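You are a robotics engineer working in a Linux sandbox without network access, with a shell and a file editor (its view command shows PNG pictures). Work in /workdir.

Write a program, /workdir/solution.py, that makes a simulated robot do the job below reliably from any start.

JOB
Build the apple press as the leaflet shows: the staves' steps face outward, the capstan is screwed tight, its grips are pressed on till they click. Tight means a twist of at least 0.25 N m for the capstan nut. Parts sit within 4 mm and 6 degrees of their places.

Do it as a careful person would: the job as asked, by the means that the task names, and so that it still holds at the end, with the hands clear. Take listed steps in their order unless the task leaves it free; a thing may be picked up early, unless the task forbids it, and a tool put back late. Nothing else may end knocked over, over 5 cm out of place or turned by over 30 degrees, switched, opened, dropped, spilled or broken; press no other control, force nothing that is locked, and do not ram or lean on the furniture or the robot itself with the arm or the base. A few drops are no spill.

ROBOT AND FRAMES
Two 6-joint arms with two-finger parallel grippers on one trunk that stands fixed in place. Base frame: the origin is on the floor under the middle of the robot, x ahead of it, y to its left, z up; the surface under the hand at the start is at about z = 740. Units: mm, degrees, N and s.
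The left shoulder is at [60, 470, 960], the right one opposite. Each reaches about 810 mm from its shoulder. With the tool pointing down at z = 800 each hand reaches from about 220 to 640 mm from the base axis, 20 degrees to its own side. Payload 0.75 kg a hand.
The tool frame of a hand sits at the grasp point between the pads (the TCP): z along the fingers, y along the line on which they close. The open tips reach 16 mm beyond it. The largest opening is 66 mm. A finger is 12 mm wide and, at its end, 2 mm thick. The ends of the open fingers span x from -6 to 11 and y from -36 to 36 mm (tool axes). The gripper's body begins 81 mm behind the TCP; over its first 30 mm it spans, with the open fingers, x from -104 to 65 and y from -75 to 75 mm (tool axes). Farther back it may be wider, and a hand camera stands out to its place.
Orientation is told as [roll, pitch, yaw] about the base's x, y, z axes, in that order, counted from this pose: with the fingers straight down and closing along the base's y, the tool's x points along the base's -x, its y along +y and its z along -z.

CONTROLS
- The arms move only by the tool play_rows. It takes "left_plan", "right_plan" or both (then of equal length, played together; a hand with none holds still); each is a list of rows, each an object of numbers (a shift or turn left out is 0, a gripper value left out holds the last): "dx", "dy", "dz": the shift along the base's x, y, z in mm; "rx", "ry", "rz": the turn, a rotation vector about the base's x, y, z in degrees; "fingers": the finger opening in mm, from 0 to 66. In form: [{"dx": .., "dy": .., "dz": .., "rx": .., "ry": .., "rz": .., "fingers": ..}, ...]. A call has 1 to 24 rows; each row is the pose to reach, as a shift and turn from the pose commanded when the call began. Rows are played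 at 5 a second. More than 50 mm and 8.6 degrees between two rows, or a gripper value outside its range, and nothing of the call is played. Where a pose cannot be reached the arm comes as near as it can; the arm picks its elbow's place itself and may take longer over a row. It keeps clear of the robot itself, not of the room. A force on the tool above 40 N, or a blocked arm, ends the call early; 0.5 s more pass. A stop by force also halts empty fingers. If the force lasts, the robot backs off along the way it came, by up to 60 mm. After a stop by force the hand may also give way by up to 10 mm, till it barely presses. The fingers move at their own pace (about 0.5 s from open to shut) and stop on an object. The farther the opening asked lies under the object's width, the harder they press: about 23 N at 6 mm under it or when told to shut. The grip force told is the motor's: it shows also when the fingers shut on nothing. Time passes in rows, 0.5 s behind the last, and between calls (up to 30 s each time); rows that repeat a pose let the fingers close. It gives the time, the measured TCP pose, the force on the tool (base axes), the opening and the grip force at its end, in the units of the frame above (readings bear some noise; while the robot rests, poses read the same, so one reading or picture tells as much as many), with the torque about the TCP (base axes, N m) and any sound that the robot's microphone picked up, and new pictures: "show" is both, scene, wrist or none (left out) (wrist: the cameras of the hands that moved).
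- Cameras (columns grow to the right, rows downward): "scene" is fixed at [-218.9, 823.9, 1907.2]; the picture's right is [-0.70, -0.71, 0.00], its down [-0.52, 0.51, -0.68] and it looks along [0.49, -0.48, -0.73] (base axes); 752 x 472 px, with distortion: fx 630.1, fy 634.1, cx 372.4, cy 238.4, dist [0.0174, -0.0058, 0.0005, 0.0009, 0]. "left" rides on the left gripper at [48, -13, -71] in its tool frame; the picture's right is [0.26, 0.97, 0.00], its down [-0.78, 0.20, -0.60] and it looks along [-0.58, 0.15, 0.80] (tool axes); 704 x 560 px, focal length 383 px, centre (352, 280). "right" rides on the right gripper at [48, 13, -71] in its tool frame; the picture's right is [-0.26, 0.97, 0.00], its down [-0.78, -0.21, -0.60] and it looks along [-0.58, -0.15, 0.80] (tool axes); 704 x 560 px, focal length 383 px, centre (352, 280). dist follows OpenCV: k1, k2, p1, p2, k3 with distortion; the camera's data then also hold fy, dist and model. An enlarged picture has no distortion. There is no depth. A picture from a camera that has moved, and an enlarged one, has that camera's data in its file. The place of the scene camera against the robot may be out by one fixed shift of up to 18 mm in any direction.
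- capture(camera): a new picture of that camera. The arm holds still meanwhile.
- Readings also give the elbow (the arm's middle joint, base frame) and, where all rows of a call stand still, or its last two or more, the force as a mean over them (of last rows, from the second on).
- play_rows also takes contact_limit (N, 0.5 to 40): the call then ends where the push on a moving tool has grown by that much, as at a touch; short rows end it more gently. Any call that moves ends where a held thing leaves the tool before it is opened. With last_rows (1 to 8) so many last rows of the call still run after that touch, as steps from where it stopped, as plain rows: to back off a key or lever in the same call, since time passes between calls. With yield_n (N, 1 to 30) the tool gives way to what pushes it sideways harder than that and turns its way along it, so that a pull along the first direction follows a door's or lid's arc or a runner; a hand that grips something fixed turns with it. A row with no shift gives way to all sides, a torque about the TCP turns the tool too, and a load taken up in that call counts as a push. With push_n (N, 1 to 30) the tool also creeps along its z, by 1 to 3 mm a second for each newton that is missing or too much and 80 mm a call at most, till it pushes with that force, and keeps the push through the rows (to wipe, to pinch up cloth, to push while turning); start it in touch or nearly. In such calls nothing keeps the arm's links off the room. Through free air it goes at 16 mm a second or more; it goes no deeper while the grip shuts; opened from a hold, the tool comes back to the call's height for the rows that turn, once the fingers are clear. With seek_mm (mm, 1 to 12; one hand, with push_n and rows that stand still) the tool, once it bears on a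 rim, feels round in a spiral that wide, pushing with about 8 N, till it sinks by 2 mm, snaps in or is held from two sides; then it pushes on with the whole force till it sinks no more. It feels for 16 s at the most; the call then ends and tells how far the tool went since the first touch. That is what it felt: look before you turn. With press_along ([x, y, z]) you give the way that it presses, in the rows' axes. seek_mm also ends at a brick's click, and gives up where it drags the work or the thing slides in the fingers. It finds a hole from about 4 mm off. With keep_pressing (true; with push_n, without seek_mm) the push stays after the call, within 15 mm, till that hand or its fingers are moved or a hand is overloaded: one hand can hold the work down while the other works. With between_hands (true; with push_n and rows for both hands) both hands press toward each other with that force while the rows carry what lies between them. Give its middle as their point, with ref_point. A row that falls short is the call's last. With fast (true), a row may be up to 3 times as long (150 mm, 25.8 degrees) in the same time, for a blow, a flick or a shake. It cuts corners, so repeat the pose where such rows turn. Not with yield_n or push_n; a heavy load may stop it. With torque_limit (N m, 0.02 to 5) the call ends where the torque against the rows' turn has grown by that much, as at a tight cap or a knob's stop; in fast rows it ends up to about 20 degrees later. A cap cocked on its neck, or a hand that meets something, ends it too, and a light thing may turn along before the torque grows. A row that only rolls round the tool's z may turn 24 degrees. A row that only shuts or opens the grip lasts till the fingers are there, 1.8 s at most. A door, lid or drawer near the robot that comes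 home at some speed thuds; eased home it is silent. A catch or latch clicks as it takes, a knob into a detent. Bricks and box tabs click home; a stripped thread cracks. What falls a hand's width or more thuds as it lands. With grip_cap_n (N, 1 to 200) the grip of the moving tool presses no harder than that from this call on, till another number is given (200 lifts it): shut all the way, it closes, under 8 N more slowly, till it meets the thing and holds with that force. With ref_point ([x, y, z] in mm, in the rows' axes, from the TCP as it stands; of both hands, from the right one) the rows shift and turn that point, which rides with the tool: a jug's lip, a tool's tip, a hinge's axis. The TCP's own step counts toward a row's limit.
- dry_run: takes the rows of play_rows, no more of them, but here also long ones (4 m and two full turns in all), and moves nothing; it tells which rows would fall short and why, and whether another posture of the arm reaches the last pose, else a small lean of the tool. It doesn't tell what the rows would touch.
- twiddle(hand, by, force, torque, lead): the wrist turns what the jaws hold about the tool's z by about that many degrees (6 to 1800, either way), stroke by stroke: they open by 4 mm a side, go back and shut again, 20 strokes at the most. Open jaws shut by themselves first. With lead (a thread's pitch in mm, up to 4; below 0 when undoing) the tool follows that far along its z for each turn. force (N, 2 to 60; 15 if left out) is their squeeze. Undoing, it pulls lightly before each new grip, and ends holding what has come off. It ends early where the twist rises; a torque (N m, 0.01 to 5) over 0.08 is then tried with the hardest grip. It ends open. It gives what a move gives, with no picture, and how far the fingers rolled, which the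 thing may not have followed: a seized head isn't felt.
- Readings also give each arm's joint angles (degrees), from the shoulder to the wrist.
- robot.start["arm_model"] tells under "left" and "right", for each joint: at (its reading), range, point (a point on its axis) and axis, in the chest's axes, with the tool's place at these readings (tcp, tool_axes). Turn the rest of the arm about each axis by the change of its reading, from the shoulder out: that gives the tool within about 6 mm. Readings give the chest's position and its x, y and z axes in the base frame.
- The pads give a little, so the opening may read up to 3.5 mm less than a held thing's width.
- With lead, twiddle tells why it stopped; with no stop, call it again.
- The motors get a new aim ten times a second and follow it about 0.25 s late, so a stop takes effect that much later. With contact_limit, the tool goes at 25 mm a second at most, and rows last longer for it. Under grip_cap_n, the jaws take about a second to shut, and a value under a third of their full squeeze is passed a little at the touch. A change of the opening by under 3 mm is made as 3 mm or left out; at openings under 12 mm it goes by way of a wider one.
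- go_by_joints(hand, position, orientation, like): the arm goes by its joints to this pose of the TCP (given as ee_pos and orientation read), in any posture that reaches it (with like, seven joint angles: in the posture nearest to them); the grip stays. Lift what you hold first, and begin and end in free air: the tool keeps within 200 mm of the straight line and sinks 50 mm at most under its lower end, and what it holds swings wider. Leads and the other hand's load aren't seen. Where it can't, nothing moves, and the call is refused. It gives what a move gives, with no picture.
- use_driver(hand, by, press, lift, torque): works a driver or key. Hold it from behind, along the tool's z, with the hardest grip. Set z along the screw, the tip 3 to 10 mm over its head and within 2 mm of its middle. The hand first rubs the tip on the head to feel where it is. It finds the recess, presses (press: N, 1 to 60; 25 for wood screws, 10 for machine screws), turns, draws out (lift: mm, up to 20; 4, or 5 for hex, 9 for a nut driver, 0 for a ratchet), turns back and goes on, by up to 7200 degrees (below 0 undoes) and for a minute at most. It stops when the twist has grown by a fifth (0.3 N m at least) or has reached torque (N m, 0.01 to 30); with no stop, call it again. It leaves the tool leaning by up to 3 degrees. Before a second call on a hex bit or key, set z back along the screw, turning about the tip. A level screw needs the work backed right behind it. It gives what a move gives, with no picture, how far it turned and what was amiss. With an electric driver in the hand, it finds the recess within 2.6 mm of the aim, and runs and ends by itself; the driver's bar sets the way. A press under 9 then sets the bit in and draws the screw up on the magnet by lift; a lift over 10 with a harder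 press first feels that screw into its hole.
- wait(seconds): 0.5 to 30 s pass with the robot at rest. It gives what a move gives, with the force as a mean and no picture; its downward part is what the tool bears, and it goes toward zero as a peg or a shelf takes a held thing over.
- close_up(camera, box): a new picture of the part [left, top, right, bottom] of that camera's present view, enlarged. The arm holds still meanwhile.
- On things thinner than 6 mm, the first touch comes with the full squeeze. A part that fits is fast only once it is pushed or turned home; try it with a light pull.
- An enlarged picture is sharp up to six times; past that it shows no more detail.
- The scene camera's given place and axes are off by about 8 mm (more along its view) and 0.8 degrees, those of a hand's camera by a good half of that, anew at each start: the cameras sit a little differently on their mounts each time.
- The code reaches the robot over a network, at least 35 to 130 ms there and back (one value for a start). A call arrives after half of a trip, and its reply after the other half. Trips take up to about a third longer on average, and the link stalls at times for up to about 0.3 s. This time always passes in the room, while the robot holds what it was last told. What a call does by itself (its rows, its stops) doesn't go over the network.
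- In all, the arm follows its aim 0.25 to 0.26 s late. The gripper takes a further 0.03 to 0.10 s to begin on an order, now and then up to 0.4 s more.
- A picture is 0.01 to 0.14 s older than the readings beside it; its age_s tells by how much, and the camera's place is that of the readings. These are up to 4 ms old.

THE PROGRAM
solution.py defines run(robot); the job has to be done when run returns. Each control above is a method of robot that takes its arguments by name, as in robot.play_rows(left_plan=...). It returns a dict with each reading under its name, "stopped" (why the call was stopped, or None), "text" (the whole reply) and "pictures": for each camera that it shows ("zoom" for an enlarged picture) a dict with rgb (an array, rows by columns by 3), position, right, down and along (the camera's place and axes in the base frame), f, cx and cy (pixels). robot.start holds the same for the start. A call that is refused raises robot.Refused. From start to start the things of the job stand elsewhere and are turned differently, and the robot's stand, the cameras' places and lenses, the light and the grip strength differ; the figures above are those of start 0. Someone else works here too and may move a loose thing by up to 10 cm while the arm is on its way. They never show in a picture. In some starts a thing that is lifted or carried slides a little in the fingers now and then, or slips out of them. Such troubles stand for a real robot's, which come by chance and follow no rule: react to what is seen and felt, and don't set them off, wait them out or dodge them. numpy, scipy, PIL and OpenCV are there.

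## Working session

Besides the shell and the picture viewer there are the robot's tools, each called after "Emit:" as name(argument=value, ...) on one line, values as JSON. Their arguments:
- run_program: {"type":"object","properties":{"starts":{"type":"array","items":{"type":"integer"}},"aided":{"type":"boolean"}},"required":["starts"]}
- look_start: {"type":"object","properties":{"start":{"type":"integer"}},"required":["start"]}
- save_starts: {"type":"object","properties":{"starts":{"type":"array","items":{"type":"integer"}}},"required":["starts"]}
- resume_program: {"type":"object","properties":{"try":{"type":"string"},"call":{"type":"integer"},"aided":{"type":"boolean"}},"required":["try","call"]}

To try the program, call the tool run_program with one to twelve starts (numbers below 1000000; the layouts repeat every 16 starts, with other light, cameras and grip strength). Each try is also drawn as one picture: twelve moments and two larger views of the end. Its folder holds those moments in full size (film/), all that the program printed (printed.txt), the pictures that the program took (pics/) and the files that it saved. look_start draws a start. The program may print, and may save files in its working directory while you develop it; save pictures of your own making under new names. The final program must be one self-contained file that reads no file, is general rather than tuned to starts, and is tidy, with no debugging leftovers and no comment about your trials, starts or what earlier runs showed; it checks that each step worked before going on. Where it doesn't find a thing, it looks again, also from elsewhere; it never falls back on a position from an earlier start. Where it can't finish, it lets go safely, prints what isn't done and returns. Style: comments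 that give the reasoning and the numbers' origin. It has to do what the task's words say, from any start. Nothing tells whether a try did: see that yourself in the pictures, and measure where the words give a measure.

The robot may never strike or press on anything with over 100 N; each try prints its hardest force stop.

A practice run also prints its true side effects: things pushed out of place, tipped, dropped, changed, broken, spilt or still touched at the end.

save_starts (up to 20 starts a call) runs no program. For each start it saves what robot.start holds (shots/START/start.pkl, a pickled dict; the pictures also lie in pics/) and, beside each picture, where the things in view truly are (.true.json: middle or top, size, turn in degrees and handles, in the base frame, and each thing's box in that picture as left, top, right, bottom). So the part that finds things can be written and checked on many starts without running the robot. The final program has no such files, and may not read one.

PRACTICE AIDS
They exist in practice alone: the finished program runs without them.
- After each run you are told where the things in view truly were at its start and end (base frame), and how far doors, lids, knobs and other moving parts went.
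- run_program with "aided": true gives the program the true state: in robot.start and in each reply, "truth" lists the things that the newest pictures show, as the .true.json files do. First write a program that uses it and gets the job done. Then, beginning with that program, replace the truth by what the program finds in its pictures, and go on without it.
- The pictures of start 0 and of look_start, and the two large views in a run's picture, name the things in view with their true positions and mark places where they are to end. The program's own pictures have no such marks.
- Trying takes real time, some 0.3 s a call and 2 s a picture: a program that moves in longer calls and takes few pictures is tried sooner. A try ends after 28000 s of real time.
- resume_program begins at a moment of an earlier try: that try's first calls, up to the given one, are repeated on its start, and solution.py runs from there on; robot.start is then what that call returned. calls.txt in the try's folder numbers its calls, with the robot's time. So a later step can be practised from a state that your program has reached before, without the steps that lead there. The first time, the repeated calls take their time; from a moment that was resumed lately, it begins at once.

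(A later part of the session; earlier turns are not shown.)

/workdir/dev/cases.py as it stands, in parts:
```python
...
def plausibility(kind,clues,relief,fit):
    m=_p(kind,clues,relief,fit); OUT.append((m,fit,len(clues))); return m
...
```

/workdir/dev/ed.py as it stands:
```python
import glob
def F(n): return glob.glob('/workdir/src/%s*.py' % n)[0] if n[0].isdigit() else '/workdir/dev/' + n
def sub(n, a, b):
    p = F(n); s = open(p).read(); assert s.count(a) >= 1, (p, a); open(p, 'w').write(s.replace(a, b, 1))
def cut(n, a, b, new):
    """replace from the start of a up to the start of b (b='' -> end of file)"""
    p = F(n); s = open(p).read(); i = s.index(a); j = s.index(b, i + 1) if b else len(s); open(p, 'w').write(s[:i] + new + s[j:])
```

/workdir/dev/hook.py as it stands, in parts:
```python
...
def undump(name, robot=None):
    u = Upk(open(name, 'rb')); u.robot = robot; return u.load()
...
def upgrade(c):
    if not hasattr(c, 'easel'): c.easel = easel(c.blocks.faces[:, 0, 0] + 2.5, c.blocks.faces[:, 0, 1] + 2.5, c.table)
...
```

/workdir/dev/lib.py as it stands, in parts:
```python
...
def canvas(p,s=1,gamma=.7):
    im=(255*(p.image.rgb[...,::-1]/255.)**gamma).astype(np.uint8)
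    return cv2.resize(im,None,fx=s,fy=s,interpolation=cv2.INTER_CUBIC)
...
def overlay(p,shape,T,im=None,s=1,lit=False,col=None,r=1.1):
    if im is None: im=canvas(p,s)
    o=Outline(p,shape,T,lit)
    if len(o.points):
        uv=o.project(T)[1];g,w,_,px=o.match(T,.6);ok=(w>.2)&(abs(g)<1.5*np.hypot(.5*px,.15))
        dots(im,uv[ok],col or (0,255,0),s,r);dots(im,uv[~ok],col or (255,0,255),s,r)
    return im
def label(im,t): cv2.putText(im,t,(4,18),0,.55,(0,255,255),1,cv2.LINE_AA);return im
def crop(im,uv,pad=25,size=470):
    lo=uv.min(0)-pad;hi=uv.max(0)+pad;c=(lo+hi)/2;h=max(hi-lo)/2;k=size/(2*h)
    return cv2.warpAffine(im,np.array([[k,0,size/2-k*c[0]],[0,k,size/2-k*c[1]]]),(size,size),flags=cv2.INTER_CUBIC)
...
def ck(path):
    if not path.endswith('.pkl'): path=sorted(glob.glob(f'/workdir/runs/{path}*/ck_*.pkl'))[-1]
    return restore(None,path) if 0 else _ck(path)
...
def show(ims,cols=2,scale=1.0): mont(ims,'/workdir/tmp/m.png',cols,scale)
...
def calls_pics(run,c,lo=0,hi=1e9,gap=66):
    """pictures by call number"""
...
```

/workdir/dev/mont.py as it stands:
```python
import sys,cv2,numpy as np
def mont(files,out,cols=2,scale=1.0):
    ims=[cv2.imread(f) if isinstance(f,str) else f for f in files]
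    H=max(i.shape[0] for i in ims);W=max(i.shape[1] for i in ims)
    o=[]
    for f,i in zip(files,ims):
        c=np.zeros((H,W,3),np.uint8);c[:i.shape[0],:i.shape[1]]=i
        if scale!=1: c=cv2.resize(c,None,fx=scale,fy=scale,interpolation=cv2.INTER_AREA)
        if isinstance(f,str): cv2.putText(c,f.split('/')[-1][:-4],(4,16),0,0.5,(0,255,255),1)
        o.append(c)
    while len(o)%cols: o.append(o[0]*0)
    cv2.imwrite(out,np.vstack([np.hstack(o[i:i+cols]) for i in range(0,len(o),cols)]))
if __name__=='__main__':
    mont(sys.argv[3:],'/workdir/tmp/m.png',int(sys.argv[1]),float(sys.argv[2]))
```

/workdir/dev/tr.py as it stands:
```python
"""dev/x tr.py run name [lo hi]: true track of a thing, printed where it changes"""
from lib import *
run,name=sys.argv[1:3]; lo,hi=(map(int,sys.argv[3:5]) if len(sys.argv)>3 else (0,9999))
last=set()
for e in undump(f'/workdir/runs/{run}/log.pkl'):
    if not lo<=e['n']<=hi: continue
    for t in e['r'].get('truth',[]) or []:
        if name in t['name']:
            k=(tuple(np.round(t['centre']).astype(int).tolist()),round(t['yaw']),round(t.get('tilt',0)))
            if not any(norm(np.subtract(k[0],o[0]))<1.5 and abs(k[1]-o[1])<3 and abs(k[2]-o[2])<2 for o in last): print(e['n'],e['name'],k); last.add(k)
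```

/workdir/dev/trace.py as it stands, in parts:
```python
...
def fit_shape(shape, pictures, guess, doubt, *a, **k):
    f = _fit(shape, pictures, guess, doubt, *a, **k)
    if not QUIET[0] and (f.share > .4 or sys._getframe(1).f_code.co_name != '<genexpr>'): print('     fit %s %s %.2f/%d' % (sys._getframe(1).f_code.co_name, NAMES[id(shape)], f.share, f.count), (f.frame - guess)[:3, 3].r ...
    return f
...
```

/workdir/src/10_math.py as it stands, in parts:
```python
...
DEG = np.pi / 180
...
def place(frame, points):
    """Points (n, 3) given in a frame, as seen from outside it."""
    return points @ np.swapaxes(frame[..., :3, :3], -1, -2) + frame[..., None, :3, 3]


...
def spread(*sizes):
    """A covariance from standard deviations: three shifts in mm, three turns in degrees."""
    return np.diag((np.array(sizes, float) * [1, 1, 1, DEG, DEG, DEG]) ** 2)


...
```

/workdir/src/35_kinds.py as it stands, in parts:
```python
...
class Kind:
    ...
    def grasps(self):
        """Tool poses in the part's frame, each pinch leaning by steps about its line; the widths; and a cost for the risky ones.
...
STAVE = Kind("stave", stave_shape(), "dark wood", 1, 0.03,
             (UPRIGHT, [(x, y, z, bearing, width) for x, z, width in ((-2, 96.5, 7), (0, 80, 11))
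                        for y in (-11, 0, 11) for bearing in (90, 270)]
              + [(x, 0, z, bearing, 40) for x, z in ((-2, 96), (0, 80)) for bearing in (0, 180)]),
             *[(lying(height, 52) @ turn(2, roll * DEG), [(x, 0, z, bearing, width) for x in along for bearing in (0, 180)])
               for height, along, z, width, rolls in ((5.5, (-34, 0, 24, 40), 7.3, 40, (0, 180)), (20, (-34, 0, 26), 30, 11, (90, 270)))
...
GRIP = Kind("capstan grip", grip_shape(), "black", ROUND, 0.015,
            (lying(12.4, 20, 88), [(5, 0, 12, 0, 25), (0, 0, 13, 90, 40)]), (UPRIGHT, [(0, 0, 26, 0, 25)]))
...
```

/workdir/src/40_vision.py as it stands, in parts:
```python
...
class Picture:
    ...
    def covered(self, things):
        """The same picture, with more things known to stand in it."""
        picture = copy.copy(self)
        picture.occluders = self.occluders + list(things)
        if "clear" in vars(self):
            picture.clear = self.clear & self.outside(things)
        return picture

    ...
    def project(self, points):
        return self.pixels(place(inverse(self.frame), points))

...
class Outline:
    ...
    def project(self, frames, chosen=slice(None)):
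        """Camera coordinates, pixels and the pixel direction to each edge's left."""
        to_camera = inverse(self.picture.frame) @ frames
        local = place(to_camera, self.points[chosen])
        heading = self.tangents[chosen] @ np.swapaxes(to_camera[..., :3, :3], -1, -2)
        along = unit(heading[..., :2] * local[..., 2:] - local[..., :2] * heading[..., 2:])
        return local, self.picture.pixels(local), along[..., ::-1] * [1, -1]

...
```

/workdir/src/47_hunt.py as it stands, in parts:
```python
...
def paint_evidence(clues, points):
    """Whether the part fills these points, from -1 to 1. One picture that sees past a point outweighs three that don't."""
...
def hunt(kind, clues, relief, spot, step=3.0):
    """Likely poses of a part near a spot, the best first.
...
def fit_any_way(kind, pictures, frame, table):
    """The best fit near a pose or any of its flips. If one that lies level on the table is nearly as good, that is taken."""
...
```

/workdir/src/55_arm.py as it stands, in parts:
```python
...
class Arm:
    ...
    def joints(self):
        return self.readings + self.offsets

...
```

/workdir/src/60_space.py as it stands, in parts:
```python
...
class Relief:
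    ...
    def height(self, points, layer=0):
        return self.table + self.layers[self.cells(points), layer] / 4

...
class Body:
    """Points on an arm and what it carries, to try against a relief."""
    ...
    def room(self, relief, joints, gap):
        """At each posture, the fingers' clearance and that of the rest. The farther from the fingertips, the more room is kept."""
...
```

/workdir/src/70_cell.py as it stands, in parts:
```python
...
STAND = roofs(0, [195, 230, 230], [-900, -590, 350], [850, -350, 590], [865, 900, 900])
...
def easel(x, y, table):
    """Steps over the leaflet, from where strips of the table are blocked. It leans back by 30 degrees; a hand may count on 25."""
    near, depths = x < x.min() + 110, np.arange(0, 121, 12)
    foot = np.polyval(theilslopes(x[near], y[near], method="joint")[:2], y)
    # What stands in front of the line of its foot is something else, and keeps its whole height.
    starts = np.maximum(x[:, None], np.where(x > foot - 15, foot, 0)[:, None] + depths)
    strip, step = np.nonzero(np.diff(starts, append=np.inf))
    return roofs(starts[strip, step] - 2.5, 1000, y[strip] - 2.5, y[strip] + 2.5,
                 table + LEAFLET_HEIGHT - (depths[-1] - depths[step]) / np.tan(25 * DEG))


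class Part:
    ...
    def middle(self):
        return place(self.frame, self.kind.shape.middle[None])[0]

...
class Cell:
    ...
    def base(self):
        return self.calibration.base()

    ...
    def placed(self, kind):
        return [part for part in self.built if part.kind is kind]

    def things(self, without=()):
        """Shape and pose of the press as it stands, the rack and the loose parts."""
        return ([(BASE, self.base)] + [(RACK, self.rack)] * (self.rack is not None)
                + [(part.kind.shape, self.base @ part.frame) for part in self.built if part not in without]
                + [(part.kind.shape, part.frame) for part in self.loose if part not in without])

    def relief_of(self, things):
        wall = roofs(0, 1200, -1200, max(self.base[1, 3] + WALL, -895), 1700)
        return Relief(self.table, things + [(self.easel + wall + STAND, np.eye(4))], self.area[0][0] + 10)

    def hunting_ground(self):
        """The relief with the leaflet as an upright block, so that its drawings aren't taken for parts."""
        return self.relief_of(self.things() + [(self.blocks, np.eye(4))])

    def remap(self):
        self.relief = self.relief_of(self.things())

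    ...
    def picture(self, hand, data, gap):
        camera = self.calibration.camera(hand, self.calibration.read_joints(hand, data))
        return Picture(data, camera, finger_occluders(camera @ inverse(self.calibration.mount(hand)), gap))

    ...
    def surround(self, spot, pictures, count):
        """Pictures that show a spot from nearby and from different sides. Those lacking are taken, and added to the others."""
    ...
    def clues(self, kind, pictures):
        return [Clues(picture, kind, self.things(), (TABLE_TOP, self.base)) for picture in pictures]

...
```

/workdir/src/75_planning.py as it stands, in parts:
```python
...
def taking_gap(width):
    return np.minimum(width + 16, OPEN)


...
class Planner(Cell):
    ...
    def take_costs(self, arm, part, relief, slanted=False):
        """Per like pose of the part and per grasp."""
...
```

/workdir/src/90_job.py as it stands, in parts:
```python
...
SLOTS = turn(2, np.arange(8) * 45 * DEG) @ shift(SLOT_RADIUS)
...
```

View /workdir/tmp/m.png

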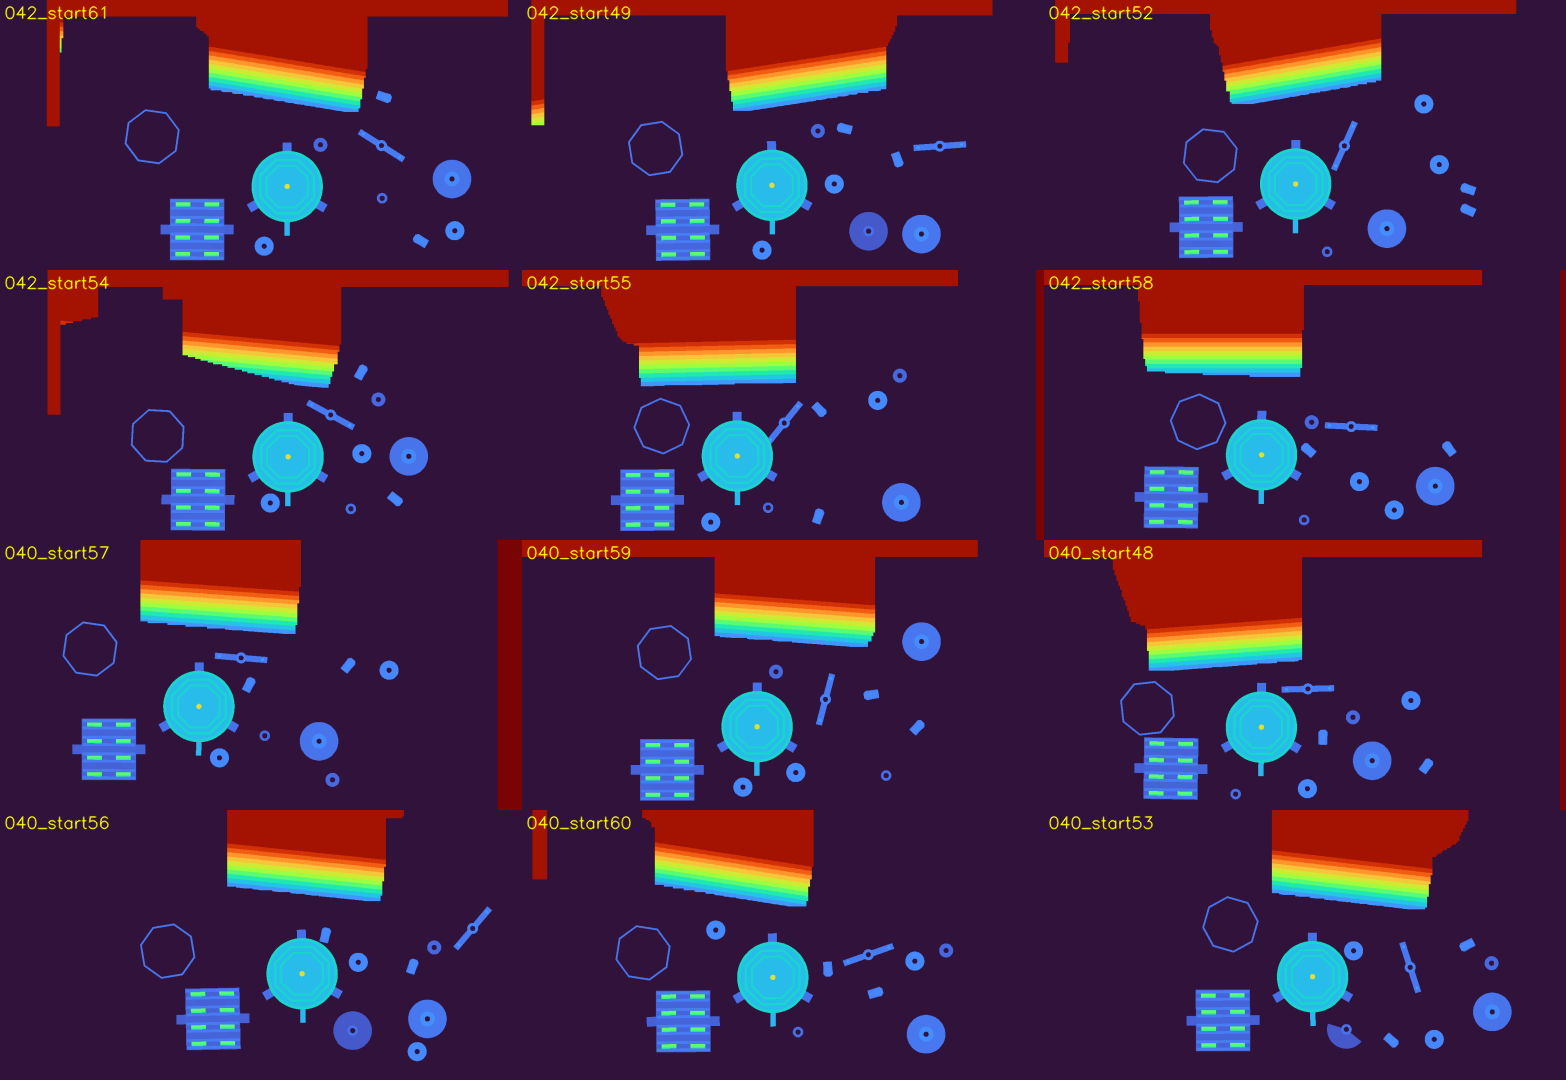

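```bash
cd /workdir && cat > /tmp/e.py <<'E'
from ed import *
sub('70','a hand may count on 25.','a hand may count on 27.')
sub('70','near, depths = x < x.min() + 110, np.arange(0, 121, 12)','near, depths = (x < x.min() + 110) & (abs(y - np.median(y)) < 450), np.arange(0, 145, 8)')
sub('70','np.tan(25 * DEG))','np.tan(27 * DEG))')
E
dev/x /tmp/e.py; cat > /tmp/e.py <<'E'
from lib import *
for r in ['042_start61','038_start45','042_start54','038_start38']:
    c=ck(sorted(glob.glob(f'/workdir/runs/{r}/ck_*.pkl'))[0])
    print(r,len(c.easel.faces),[(p.kind.name[-6:],p.middle[:2].round().tolist(),round(min(c.take_costs(a,p,c.relief).min() for a in c.arms.values()),1)) for p in c.loose if p.kind is not STAVE and p.middle[0]>c.base[0,3]+60])
    g=[p for p in c.loose if p.kind is GRIP and p.middle[0]>700][0]; a=c.arms['right']
    alone=c.relief_of(c.things([o for o in c.loose if o is not g]))
    print(' alone',c.take_costs(a,g,alone).min(),c.take_costs(a,g,alone,True).min())
    e=c.easel; c.easel=STAND; c.remap(); t=c.take_costs(a,g,c.relief); print(' no leaflet',t.min(),c.take_costs(a,g,c.relief_of(c.things([o for o in c.loose if o is not g]))).min()); c.easel=e; c.remap()
    for k in np.flatnonzero(t.min(0)<np.inf):
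        tool=g.frame@GRIP.likes[t[:,k].argmin()]@GRIP.grasps[0][k]
        print('   ',k,t[:,k].min().round(1),'lean',(np.arccos(-tool[2,2])/DEG).round(),np.array(c.bodies['right'].room(c.relief,a.geometry.joints(tool)[None],taking_gap(GRIP.grasps[1][k]))).ravel().round(1))
E
dev/x /tmp/e.py | sed 's/np.float64//g'
```

```text
042_start61 1831 [('t hoop', [620.0, 327.0], (0.4)), ('an nut', [595.0, -310.0], (0.5)), ('collar', [597.0, -141.0], (1.8)), ('n grip', [730.0, -318.0], (4.1))]
 alone 2.902519377573817 2.902519377573817
 no leaflet 2.17103562565055 1.21914033664264
    15 2.6 lean 40.0 [-0.3  9.1]
    18 2.2 lean 40.0 [1.  9.1]
    20 2.8 lean 35.0 [0.7 6.1]
    21 2.2 lean 40.0 [0.7 8.6]
    23 2.5 lean 35.0 [0.7 9.1]
    24 3.1 lean 40.0 [0.9 5.6]
    26 2.9 lean 35.0 [-0.1  9.1]
    27 3.6 lean 40.0 [-0.1  5.1]
    29 3.5 lean 35.0 [-1.3  8.5]
038_start45 1776 [('t hoop', [620.0, 326.0], (0.4)), ('an nut', [597.0, -311.0], (0.5)), ('collar', [599.0, -140.0], (1.8)), ('n grip', [732.0, -319.0], (3.3))]
 alone 2.293124861199702 2.293124861199702
 no leaflet 2.4548882220111263 1.3275403382760371
    15 2.9 lean 40.0 [1.  9.1]
    18 2.6 lean 40.0 [2.1 9.1]
    21 2.5 lean 40.0 [2.7 9.1]
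    24 3.5 lean 40.0 [2.  5.3]
    27 4.0 lean 40.0 [1.9 4.8]
042_start54 1943 [('an nut', [597.0, -169.0], (0.6)), ('collar', [640.0, -302.0], (1.5)), ('n grip', [716.0, -254.0], (inf))]
 alone inf 4.125522677605292
 no leaflet inf inf
038_start38 1739 [('an nut', [598.0, -169.0], (0.6)), ('collar', [641.0, -302.0], (1.5)), ('n grip', [713.0, -253.0], (inf))]
 alone inf 4.178874198919161
 no leaflet inf inf
```

```bash
cd /workdir && for r in 038_start38 042_start54 040_start56 040_start57 040_start59; do echo "## $r"; grep -E 'SHOVE|plan capstan|plan thrust|^END|^==.*reach|^Trying to bring|SEARCHED' runs/$r/printed.txt | sed 's/np.float64//; s/array//' | cut -c1-150 | head -22; done
```

```text
## 038_start38
== #64 t=182 cpu=23 bring the parts within reach (20)
  #64 SHOVE capstan grip [ 713. -253.  752.] ('right', (7.4), ([-30.,  30.]), 'hand')
  #80 SEARCHED True [ 706.2 -227.   751.6] [-1.   -0.    0.01] cpu 34
  #182 plan thrust collar right final 2.3 w 38 at [ 641. -302.  740.] lean 20/20
  #501 plan capstan nut right final 0.9 w 8 at [ 598. -169.  739.] lean 20/20
  #673 plan capstan grip right final 1.9 w 25 at [ 379. -335.  751.] lean 0/88
  #702 plan capstan grip right RELAY>[ 472. -573.] [-0.5 -0.9  0. ] 5.9 w 40 at [ 706. -227.  752.] lean 55/5
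  #724 plan capstan grip right final 1.2 w 25 at [ 472. -573.  751.] lean 20/68
END left 0 calls 784 cpu 118 MB 476
## 042_start54
== #70 t=201 cpu=25 bring the parts within reach (21)
  #70 plan capstan grip right RELAY>[295.  57.] [-1.  -0.3  0. ] 10.6 w 25 at [ 698. -244.  752.] lean 33/30
Trying to bring the parts within reach: the right arm can't reach that far.
== #80 t=244 cpu=29 bring the parts within reach (21)
  #87 SEARCHED True [ 698.7 -245.2  752. ] [-1.   -0.    0.03] cpu 33
  #186 SEARCHED True [461.4 111.2 749.1] [-0.38  0.    0.92] cpu 47
  #232 plan thrust collar right final 2.2 w 38 at [ 640. -302.  740.] lean 20/20
  #256 SEARCHED True [ 644.4 -299.5  738.8] [-0.01  0.    1.  ] cpu 57
  #256 plan thrust collar right final 2.1 w 38 at [ 644. -299.  739.] lean 20/20
  #312 SEARCHED True [290.2 130.2 766.2] [ 0.08 -1.   -0.06] cpu 68
  #421 SEARCHED True [393.6 101.8 739.2] [ 0.01 -0.    1.  ] cpu 87
  #577 SEARCHED True [293.5 237.9 766.2] [ 0.01 -1.   -0.01] cpu 120
  #612 SEARCHED True [553.1 129.2 743.6] [1.   0.   0.01] cpu 127
  #693 plan capstan nut right final 1.1 w 30 at [ 597. -169.  739.] lean 30/30
  #824 plan capstan grip right final 1.9 w 25 at [ 375. -333.  752.] lean 0/88
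  #861 plan capstan grip right RELAY>[ 449. -260.] [-0.5 -0.9  0. ] 5.6 w 40 at [ 699. -245.  752.] lean 55/5
  #880 plan capstan grip right final 1.2 w 25 at [ 449. -260.  751.] lean 40/48
END left 0 calls 955 cpu 158 MB 549
## 040_start56
== #68 t=200 cpu=22 bring the parts within reach (21)
  #68 SHOVE capstan grip [ 652. -154.  751.] ('right', (7.4), ([  -0., -118.]), 'stave')
  #113 SEARCHED True [ 620.3 -254.3  748.5] [-1.   -0.    0.03] cpu 32
  #202 plan thrust collar right final 2.2 w 38 at [ 618. -457.  739.] lean 30/30
  #513 plan capstan nut right final 1.1 w 30 at [ 671. -564.  738.] lean 30/30
  #664 plan capstan grip right final 1.2 w 25 at [ 546. -390.  750.] lean 0/88
  #694 plan capstan grip right RELAY>[ 443. -612.] [-0.7 -0.7  0. ] 4.3 w 40 at [ 620. -254.  749.] lean 40/5
  #712 plan capstan grip right final 1.3 w 25 at [ 443. -611.  750.] lean 30/58
END left 0 calls 763 cpu 98 MB 491
## 040_start57
== #62 t=178 cpu=22 bring the parts within reach (21)
  #62 SHOVE capstan nut [672.  80. 756.] ('left', (10.3), ([-30., -72.]), 'stave')
  #62 SHOVE capstan grip [598.  57. 753.] ('left', (5.9), ([-30., -72.]), 'stave')
  #109 SEARCHED True [548.6   4.6 750.7] [-1.   -0.    0.03] cpu 32
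  #109 SHOVE capstan nut [672.  80. 756.] ('left', (9.5), ([-55., -55.]), 'stave')
  #149 SEARCHED True [635.5  49.7 739.6] [0. 0. 1.] cpu 40
  #149 SHOVE capstan nut [635.  50. 757.] ('left', (6.8), ([-30., -30.]), 'stave')
  #191 SEARCHED True [614.9  29.8 739.5] [0. 0. 1.] cpu 48
  #191 plan capstan nut left RELAY>[445. 650.] [0. 0. 1.] 8.0 w 30 at [615.  30. 740.] lean 40/40
  #333 plan thrust collar left final 3.2 w 38 at [ 333. -174.  740.] lean 40/40
  #574 SEARCHED True [690.5 500.4 740.7] [-0.  0.  1.] cpu 107
  #596 plan capstan nut left final 0.9 w 30 at [446. 649. 740.] lean 20/20
  #748 plan capstan grip right RELAY>[318. -10.] [-1.  -0.3  0. ] 4.3 w 40 at [ 636. -206.  752.] lean 35/20
  #754 plan capstan grip right RELAY>[331. -80.] [-0.7  0.7  0. ] 4.0 w 40 at [ 670. -230.  750.] lean 45/1
  #774 plan capstan grip left final 1.1 w 25 at [332. -78. 752.] lean 30/58
  #822 plan capstan grip right RELAY>[327. -78.] [-0.7 -0.7  0. ] 4.6 w 40 at [549.   5. 751.] lean 45/0
  #840 plan capstan grip left final 1.2 w 25 at [328. -78. 752.] lean 40/49
END left 0 calls 920 cpu 134 MB 532
## 040_start59
== #64 t=180 cpu=22 bring the parts within reach (21)
  #64 SHOVE thrust collar [633.  44. 744.] ('left', (8.4), ([-83., -83.]), 'stave')
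  #107 SEARCHED True [558.7 -34.9 739.4] [-0.  0.  1.] cpu 32
  #198 plan thrust collar right final 4.1 w 38 at [559. -35. 739.] lean 40/40
  #426 plan capstan nut right final 2.3 w 30 at [557. -94. 740.] lean 50/50
  #571 plan capstan grip right final 1.2 w 25 at [ 465. -336.  751.] lean 10/77
  #603 plan capstan grip right RELAY>[359.   7.] [-1.  0.  0.] 4.1 w 40 at [ 573. -240.  751.] lean 15/15
  #623 plan capstan grip left final 1.3 w 25 at [360.   7. 751.] lean nan/88
END left 0 calls 679 cpu 93 MB 504
```

```bash
cd /workdir && ls runs/042_start49/ck_* | tr '\n' ' ' | sed 's#runs/042_start49/##g'; echo; N=200 W=150 dev/sm 042_start49 | grep -v -E 'plaus|^checkpoint' | sed 's/np.float64//; s/array//' | awk '/stand a stave/{f=1} f' | head -50
```

```text
ck_0070.pkl ck_0098.pkl ck_0122.pkl ck_0143.pkl ck_0165.pkl ck_0175.pkl ck_0220.pkl ck_0244.pkl ck_0291.pkl ck_0310.pkl ck_0359.pkl ck_0405.pkl ck_0427.pkl ck_0450.pkl ck_0463.pkl ck_0500.pkl ck_0520.pkl 
== #244 t=665 cpu=47 stand a stave in a slot (14)
  #244 plan stave left RELAY>[316. -93.] [0. 0. 1.] 3.8 w 11 at [431. 264. 745.] lean 30/30
== #291 t=788 cpu=57 stand a stave in a slot (13)
  #309 INJECTED DROP over [530. 102. 828.]
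Trying to stand a stave in a slot: injected drop.
== #311 t=836 cpu=59 stand a stave in a slot (13)
  #311 SEARCH stave (110, 220) [528. 103. 880.]
  #323 SEARCHED True [531.5 101.2 792.9] [-0.01 -0.1   1.  ] cpu 64
  #323 plan stave left RELAY>[466. 582.] [0. 0. 1.] 32.5 w 11 at [532. 101. 793.] lean 26/20
  #358 INJECTED DROP carry [464. 179. 878.]
  #359 play_rows None ['heard: thud']
Trying to stand a stave in a slot: injected drop.
== #360 t=960 cpu=70 stand a stave in a slot (13)
  #360 SEARCH stave (110, 220) [471. 189. 929.]
  #382 SEARCHED True [377.2 201.8 752.5] [-1.    0.   -0.07] cpu 84
== #450 t=1196 cpu=95 stand a stave in a slot (10)
  #462 INJECTED DROP carry [319. 226. 799.]
Trying to stand a stave in a slot: injected drop.
== #464 t=1227 cpu=98 stand a stave in a slot (10)
  #464 SEARCH stave (110, 220) [320. 227. 851.]
  #486 SEARCHED True [252.8 201.7 745.4] [-1.  0.  0.] cpu 120
  #499 INJECTED DROP over [439. 101. 826.]
Trying to stand a stave in a slot: injected drop.
== #501 t=1340 cpu=122 stand a stave in a slot (10)
  #501 SEARCH stave (110, 220) [438. 101. 879.]
  #520 SEARCHED False False False cpu 129
  #520 SHOVE stave [325. 203. 749.] None
  #520 SHOVE stave [242. 150. 745.] None
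Trying to stand a stave in a slot: no hand can get at the stave.
== #520 t=1392 cpu=130 stand a stave in a slot (10)
  #520 SHOVE stave [325. 203. 749.] None
  #520 SHOVE stave [242. 150. 745.] None
Trying to stand a stave in a slot: no hand can get at the stave.
== #520 t=1392 cpu=131 stand a stave in a slot (10)
  #520 SHOVE stave [325. 203. 749.] None
  #520 SHOVE stave [242. 150. 745.] None
Trying to stand a stave in a slot: no hand can get at the stave.
== #520 t=1392 cpu=132 stand a stave in a slot (10)
  #520 SHOVE stave [325. 203. 749.] None
  #520 SHOVE stave [242. 150. 745.] None
Trying to stand a stave in a slot: no hand can get at the stave.
== #520 t=1392 cpu=134 stand a stave in a slot (10)
  #520 SHOVE stave [325. 203. 749.] None
  #520 SHOVE stave [242. 150. 745.] None
Trying to stand a stave in a slot: no hand can get at the stave.
== #520 t=1392 cpu=135 stand a stave in a slot (10)
  #520 SHOVE stave [325. 203. 749.] None
  #520 SHOVE stave [242. 150. 745.] None
Trying to stand a stave in a slot: no hand can get at the stave.
== #520 t=1392 cpu=136 stand a stave in a slot (10)
```

```bash
cd /workdir && cat > /tmp/e.py <<'E'
from lib import *
c=ck('/workdir/runs/042_start49/ck_0520.pkl')
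for p in c.loose:
    if p.kind is STAVE: print(p.middle.round(),p.frame[:3,2].round(2),p.frame[:3,0].round(2))
print([p.frame[:2,3].round() for p in c.placed(STAVE)], c.base[:3,3], c.area)
h=c.relief.layers[:,0].reshape(1750,850)/4
im=cv2.applyColorMap(np.clip(h*1.6+25*(h>0),0,255).astype(np.uint8),cv2.COLORMAP_TURBO)[900-60:900+500,0:448]
ims=[cv2.resize(np.ascontiguousarray(np.rot90(np.flipud(im))),(704,560))]
P=calls_pics('042_start49',c,501,520)
print([n for n,p in P])
for n,p in P[:3]: ims.append(label(canvas(p),str(n)))
show(ims,2,1)
E
dev/x /tmp/e.py
```

```text
[325. 203. 749.] [-1.    0.03 -0.07] [ 0.07 -0.   -1.  ]
[242. 150. 745.] [-0.2  -0.98  0.  ] [ 0. -0. -1.]
[array([66.,  0.]), array([ 47., -47.]), array([47., 47.]), array([ 0., 66.]), array([  0., -66.])] [484.77  55.08 791.33] (array([ 244.77, -584.92]), array([814.77, 615.08]))
[503, 506, 509, 512, 515, 518, 520]
```

View /workdir/tmp/m.png

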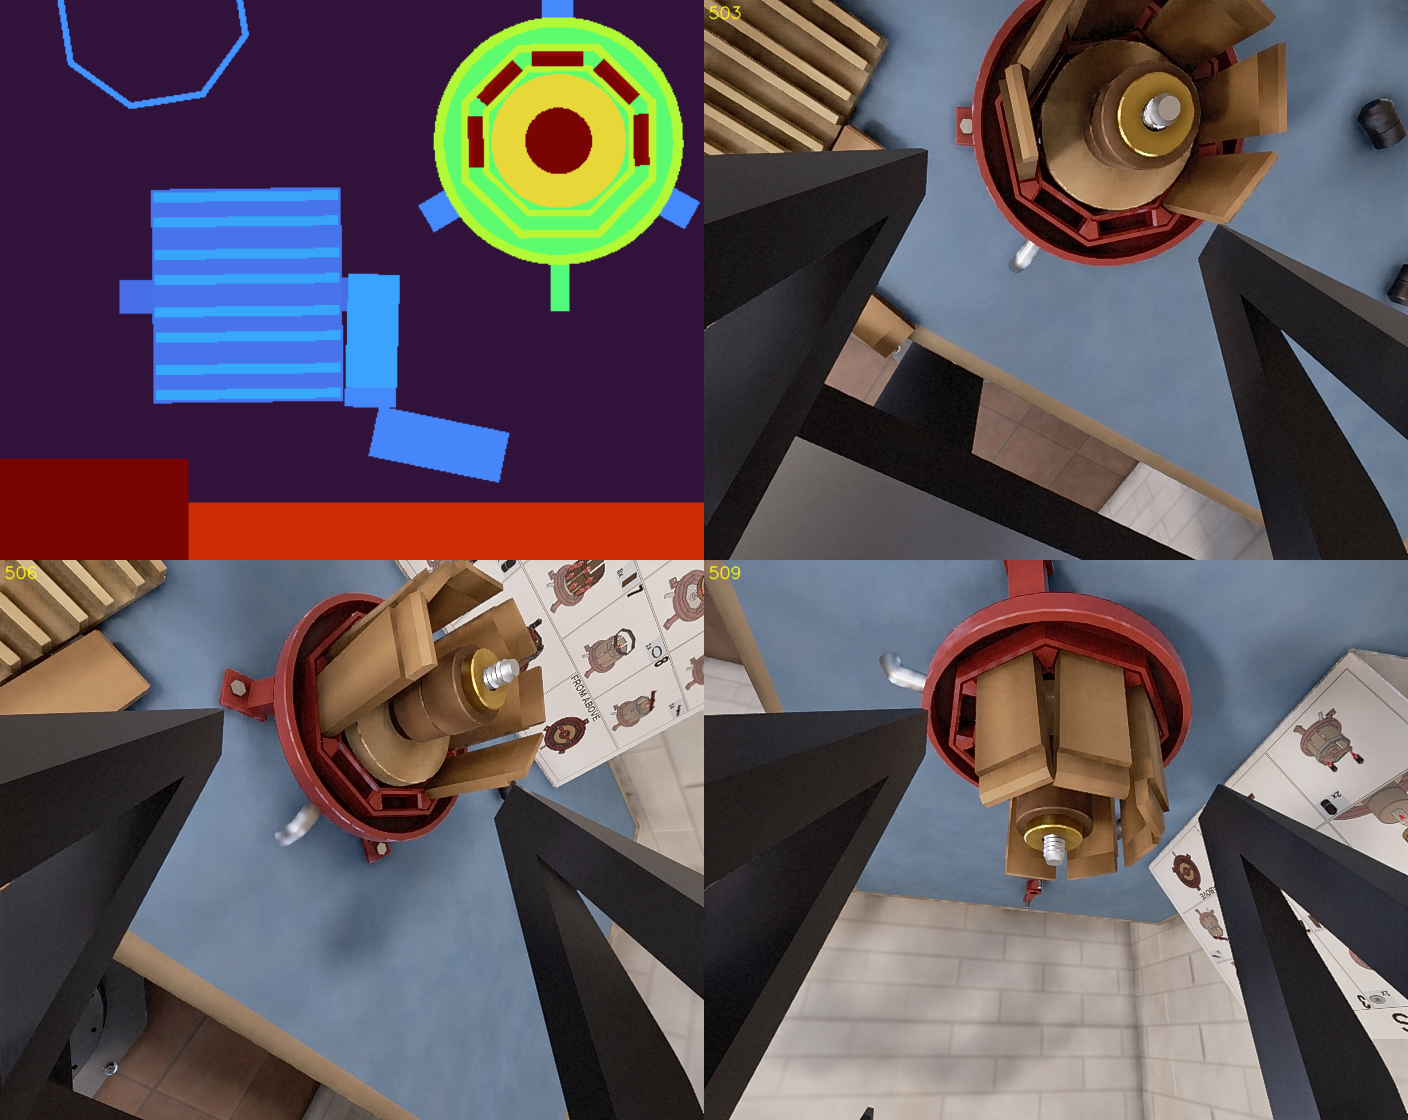

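```bash
cd /workdir && grep -v '^ *$' runs/042_start49/printed.txt | awk '/#501 SEARCH/{f=1} f' | head -12 | cut -c1-150; ls runs/042_start49/case*; grep -c . /dev/null; dev/x tr.py 042_start49 stave 496 520; grep -v '^ *$' runs/042_start58/printed.txt | grep -B5 -A3 'SEARCHED False' | cut -c1-130 | head -50; dev/x tr.py 042_start58 spacer 280 470
```

```text
  #501 SEARCH stave (110, 220) [438. 101. 879.]
  #520 SEARCHED False False False cpu 129
  #520 SHOVE stave [325. 203. 749.] None
  #520 SHOVE stave [242. 150. 745.] None
Trying to stand a stave in a slot: no hand can get at the stave.
checkpoint 520 trouble
== #520 t=1392 cpu=130 stand a stave in a slot (10)
  #520 SHOVE stave [325. 203. 749.] None
  #520 SHOVE stave [242. 150. 745.] None
Trying to stand a stave in a slot: no hand can get at the stave.
checkpoint 520 trouble
== #520 t=1392 cpu=131 stand a stave in a slot (10)
runs/042_start49/case_0196_1.pkl
runs/042_start49/case_0323_2.pkl
runs/042_start49/case_0382_3.pkl
runs/042_start49/case_0471_4.pkl
runs/042_start49/case_0486_5.pkl
runs/042_start49/case_0515_6.pkl
0
496 capture ((295, 340, 833), -90, 0)
496 capture ((551, 50, 844), 90, 0)
496 capture ((485, 116, 844), -180, 0)
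496 capture ((485, -16, 844), 0, 0)
496 capture ((327, 200, 749), -93, 95)
496 capture ((532, 96, 844), 135, 0)
496 capture ((532, 3, 844), 45, 0)
497 play_rows ((387, 182, 876), -118, 3)
498 play_rows ((439, 97, 878), -135, 1)
500 play_rows ((442, 100, 848), -135, 7)
503 capture ((244, 148, 745), -12, 90)
checkpoint 284 trouble
== #285 t=796 cpu=65 put the spacer block on the spindle (18)
  #285 SEARCH spacer block (110, 220) [384.  50. 958.]
     plaus 0.39  0.46/246 3 [461. 110. 856.] [-0.19  0.    0.98]
     plaus 0.33  0.46/249 3 [458. 110. 857.] [-0.19  0.    0.98]
  #311 SEARCHED False False False cpu 74
  #311 plan spacer block right RELAY>[290.  -1.] [0. 0. 1.] 2.9 w 52 at [ 333. -223.  739.] lean 40/40
     fit measure spacer block 0.89/174 [ 0.4 -0.4 -1.1] [0.2 0.  0. ]
     fit measure spacer block 0.21/121 [-2.4 -9.9  1.5] [ 0.  -0.1 -8.8]
--
     plaus 0.70  0.64/590 3 [296.  -5. 738.] [-0.  0.  1.]
     plaus 0.71  0.65/592 3 [296.  -5. 738.] [-0.  0.  1.]
     plaus 0.71  0.65/590 3 [296.  -4. 738.] [-0. -0.  1.]
  #360 SEARCHED True [295.5  -4.5 737.9] [-0.  0.  1.] cpu 83
  #360 SEARCH spacer block (110, 220) [293.   2. 785.]
  #373 SEARCHED False False False cpu 86
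  #373 plan spacer block left final 0.3 w 52 at [296.  -5. 738.] lean 40/40
     fit measure spacer block 0.87/178 [-0.6  0.   1. ] [0.2 0.1 0. ]
     fit measure spacer block 0.23/120 [10.3 -1.9 -0. ] [-0.  -0.  -0.6]
--
  #390 SEARCH spacer block (110, 220) [294.  -3. 784.]
     plaus 0.68  0.62/614 3 [302.  -2. 739.] [-0. -0.  1.]
     plaus 0.68  0.62/617 3 [302.  -2. 739.] [-0.  0.  1.]
  #403 SEARCHED True [301.9  -1.7 739.2] [-0.  0.  1.] cpu 91
  #403 SEARCH spacer block (110, 220) [294.  -3. 784.]
  #419 SEARCHED False False False cpu 96
  #419 plan spacer block left final -0.1 w 52 at [302.  -2. 739.] lean 0/0
     fit measure spacer block 0.77/203 [ 0.3  0.2 -0.5] [-0.1 -0.   0. ]
     fit approach spacer block 0.79/203 [-0.1  0.1 -0.1] [-0.1  0.   0. ]
280 play_rows ((407, -114, 787), 16, 1)
280 play_rows ((333, -219, 753), -103, 0)
282 play_rows ((415, -5, 890), 125, 51)
283 play_rows ((382, 54, 958), -172, 57)
284 play_rows ((284, -210, 769), 123, 104)
285 play_rows ((282, -275, 765), -98, 90)
322 play_rows ((334, -221, 753), -105, 0)
323 play_rows ((334, -221, 788), -105, 0)
325 play_rows ((288, -16, 795), -156, 1)
326 play_rows ((290, 3, 779), -163, 0)
328 play_rows ((289, 3, 760), -163, 0)
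329 play_rows ((290, 4, 753), -163, 0)
344 play_rows ((292, 5, 753), -169, 0)
345 play_rows ((293, 5, 787), -170, 0)
347 play_rows ((296, -1, 753), -169, 0)
388 play_rows ((302, 1, 753), -171, 0)
429 play_rows ((305, -1, 753), -177, 0)
430 play_rows ((305, -1, 789), -177, 0)
432 play_rows ((342, 17, 931), 155, 1)
433 play_rows ((472, 133, 943), 33, 0)
434 play_rows ((485, 148, 943), 20, 0)
436 play_rows ((484, 149, 929), 20, 0)
437 play_rows ((485, 149, 917), 20, 0)
438 play_rows ((485, 150, 851), 20, 0)
439 play_rows ((485, 150, 847), 20, 0)
```

```bash
cd /workdir && cat > /tmp/e.py <<'E'
from lib import *
c,kind,spot,r=undump('/workdir/runs/042_start49/case_0515_6.pkl'); c.bodies={h:Body(a) for h,a in c.arms.items()}
upgrade(c); c.remap(); c.best_view=lambda *a:None
ps=[c.picture(*s) for s in c.shots]; print(spot,len(ps))
ch=c.surround(spot,ps,3); clues=c.clues(kind,ch); views=[cl.picture.covered(c.things()) for cl in clues]; g=c.hunting_ground()
for k in range(2):
  for f in hunt(kind,clues,g,spot):
    fit=fit_any_way(kind,views,f,c.table); print(Part(kind,f).middle.round(),f[:3,2].round(2),'->',Part(kind,fit.frame).middle.round(),fit.frame[:3,2].round(2),'%.2f/%d'%(fit.share,fit.count),'%.2f'%plausibility(kind,clues,g,fit))
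guess=c.base@SLOTS[3]
fit=fit_shape(kind.shape,views,guess,spread(2,2,4,6,6,3)); fit=fit_any_way(kind,views,fit.frame,c.table)
print(Part(kind,fit.frame).middle.round(),fit.frame[:3,2].round(2),'%.2f/%d'%(fit.share,fit.count),'%.2f'%plausibility(kind,clues,g,fit))
pts=place(fit.frame,kind.points-kind.normals); print('evid',paint_evidence(clues,pts).mean(), np.mean(pts[:,2]-g.height(pts)<-5))
ims=[]
for cl,v in zip(clues,views):
    im=overlay(v,kind.shape,fit.frame); uv=v.project(pts); ims.append(crop(im,uv,40,400))
    e=cv2.resize(cl.evidence,None,fx=2,fy=2); ims.append(crop(cv2.cvtColor((127+127*e).astype(np.uint8),cv2.COLOR_GRAY2BGR),uv,40,400))
show(ims[::2]+ims[1::2],3,1)
E
dev/x /tmp/e.py
```

```text
[443.85 107.39 801.33] 5
[482. 116. 977.] [-0.5   0.85  0.15] -> [487. 118. 978.] [ 0.58 -0.81 -0.13] 0.38/121 -0.22
[482. 114. 978.] [-0.49  0.86  0.13] -> [487. 117. 977.] [ 0.57 -0.81 -0.15] 0.28/84 -0.37
[478. 100. 964.] [-0.9  -0.43 -0.11] -> [477. 100. 964.] [-0.9  -0.43 -0.1 ] 0.38/238 -0.24
[488. 130. 973.] [-0.67  0.71  0.22] -> [485. 128. 972.] [ 0.62 -0.75 -0.24] 0.69/103 0.09
[484. 128. 972.] [-0.54  0.8   0.25] -> [488. 132. 973.] [ 0.61 -0.75 -0.24] 0.67/90 0.01
[473. 128. 983.] [-0.49  0.87 -0.04] -> [474. 128. 992.] [ 0.49 -0.86  0.17] 0.32/147 -0.29
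[441. 105. 847.] [0.08 0.08 0.99] 0.91/438 0.90
evid 0.08589435091801613 0.016778523489932886
```

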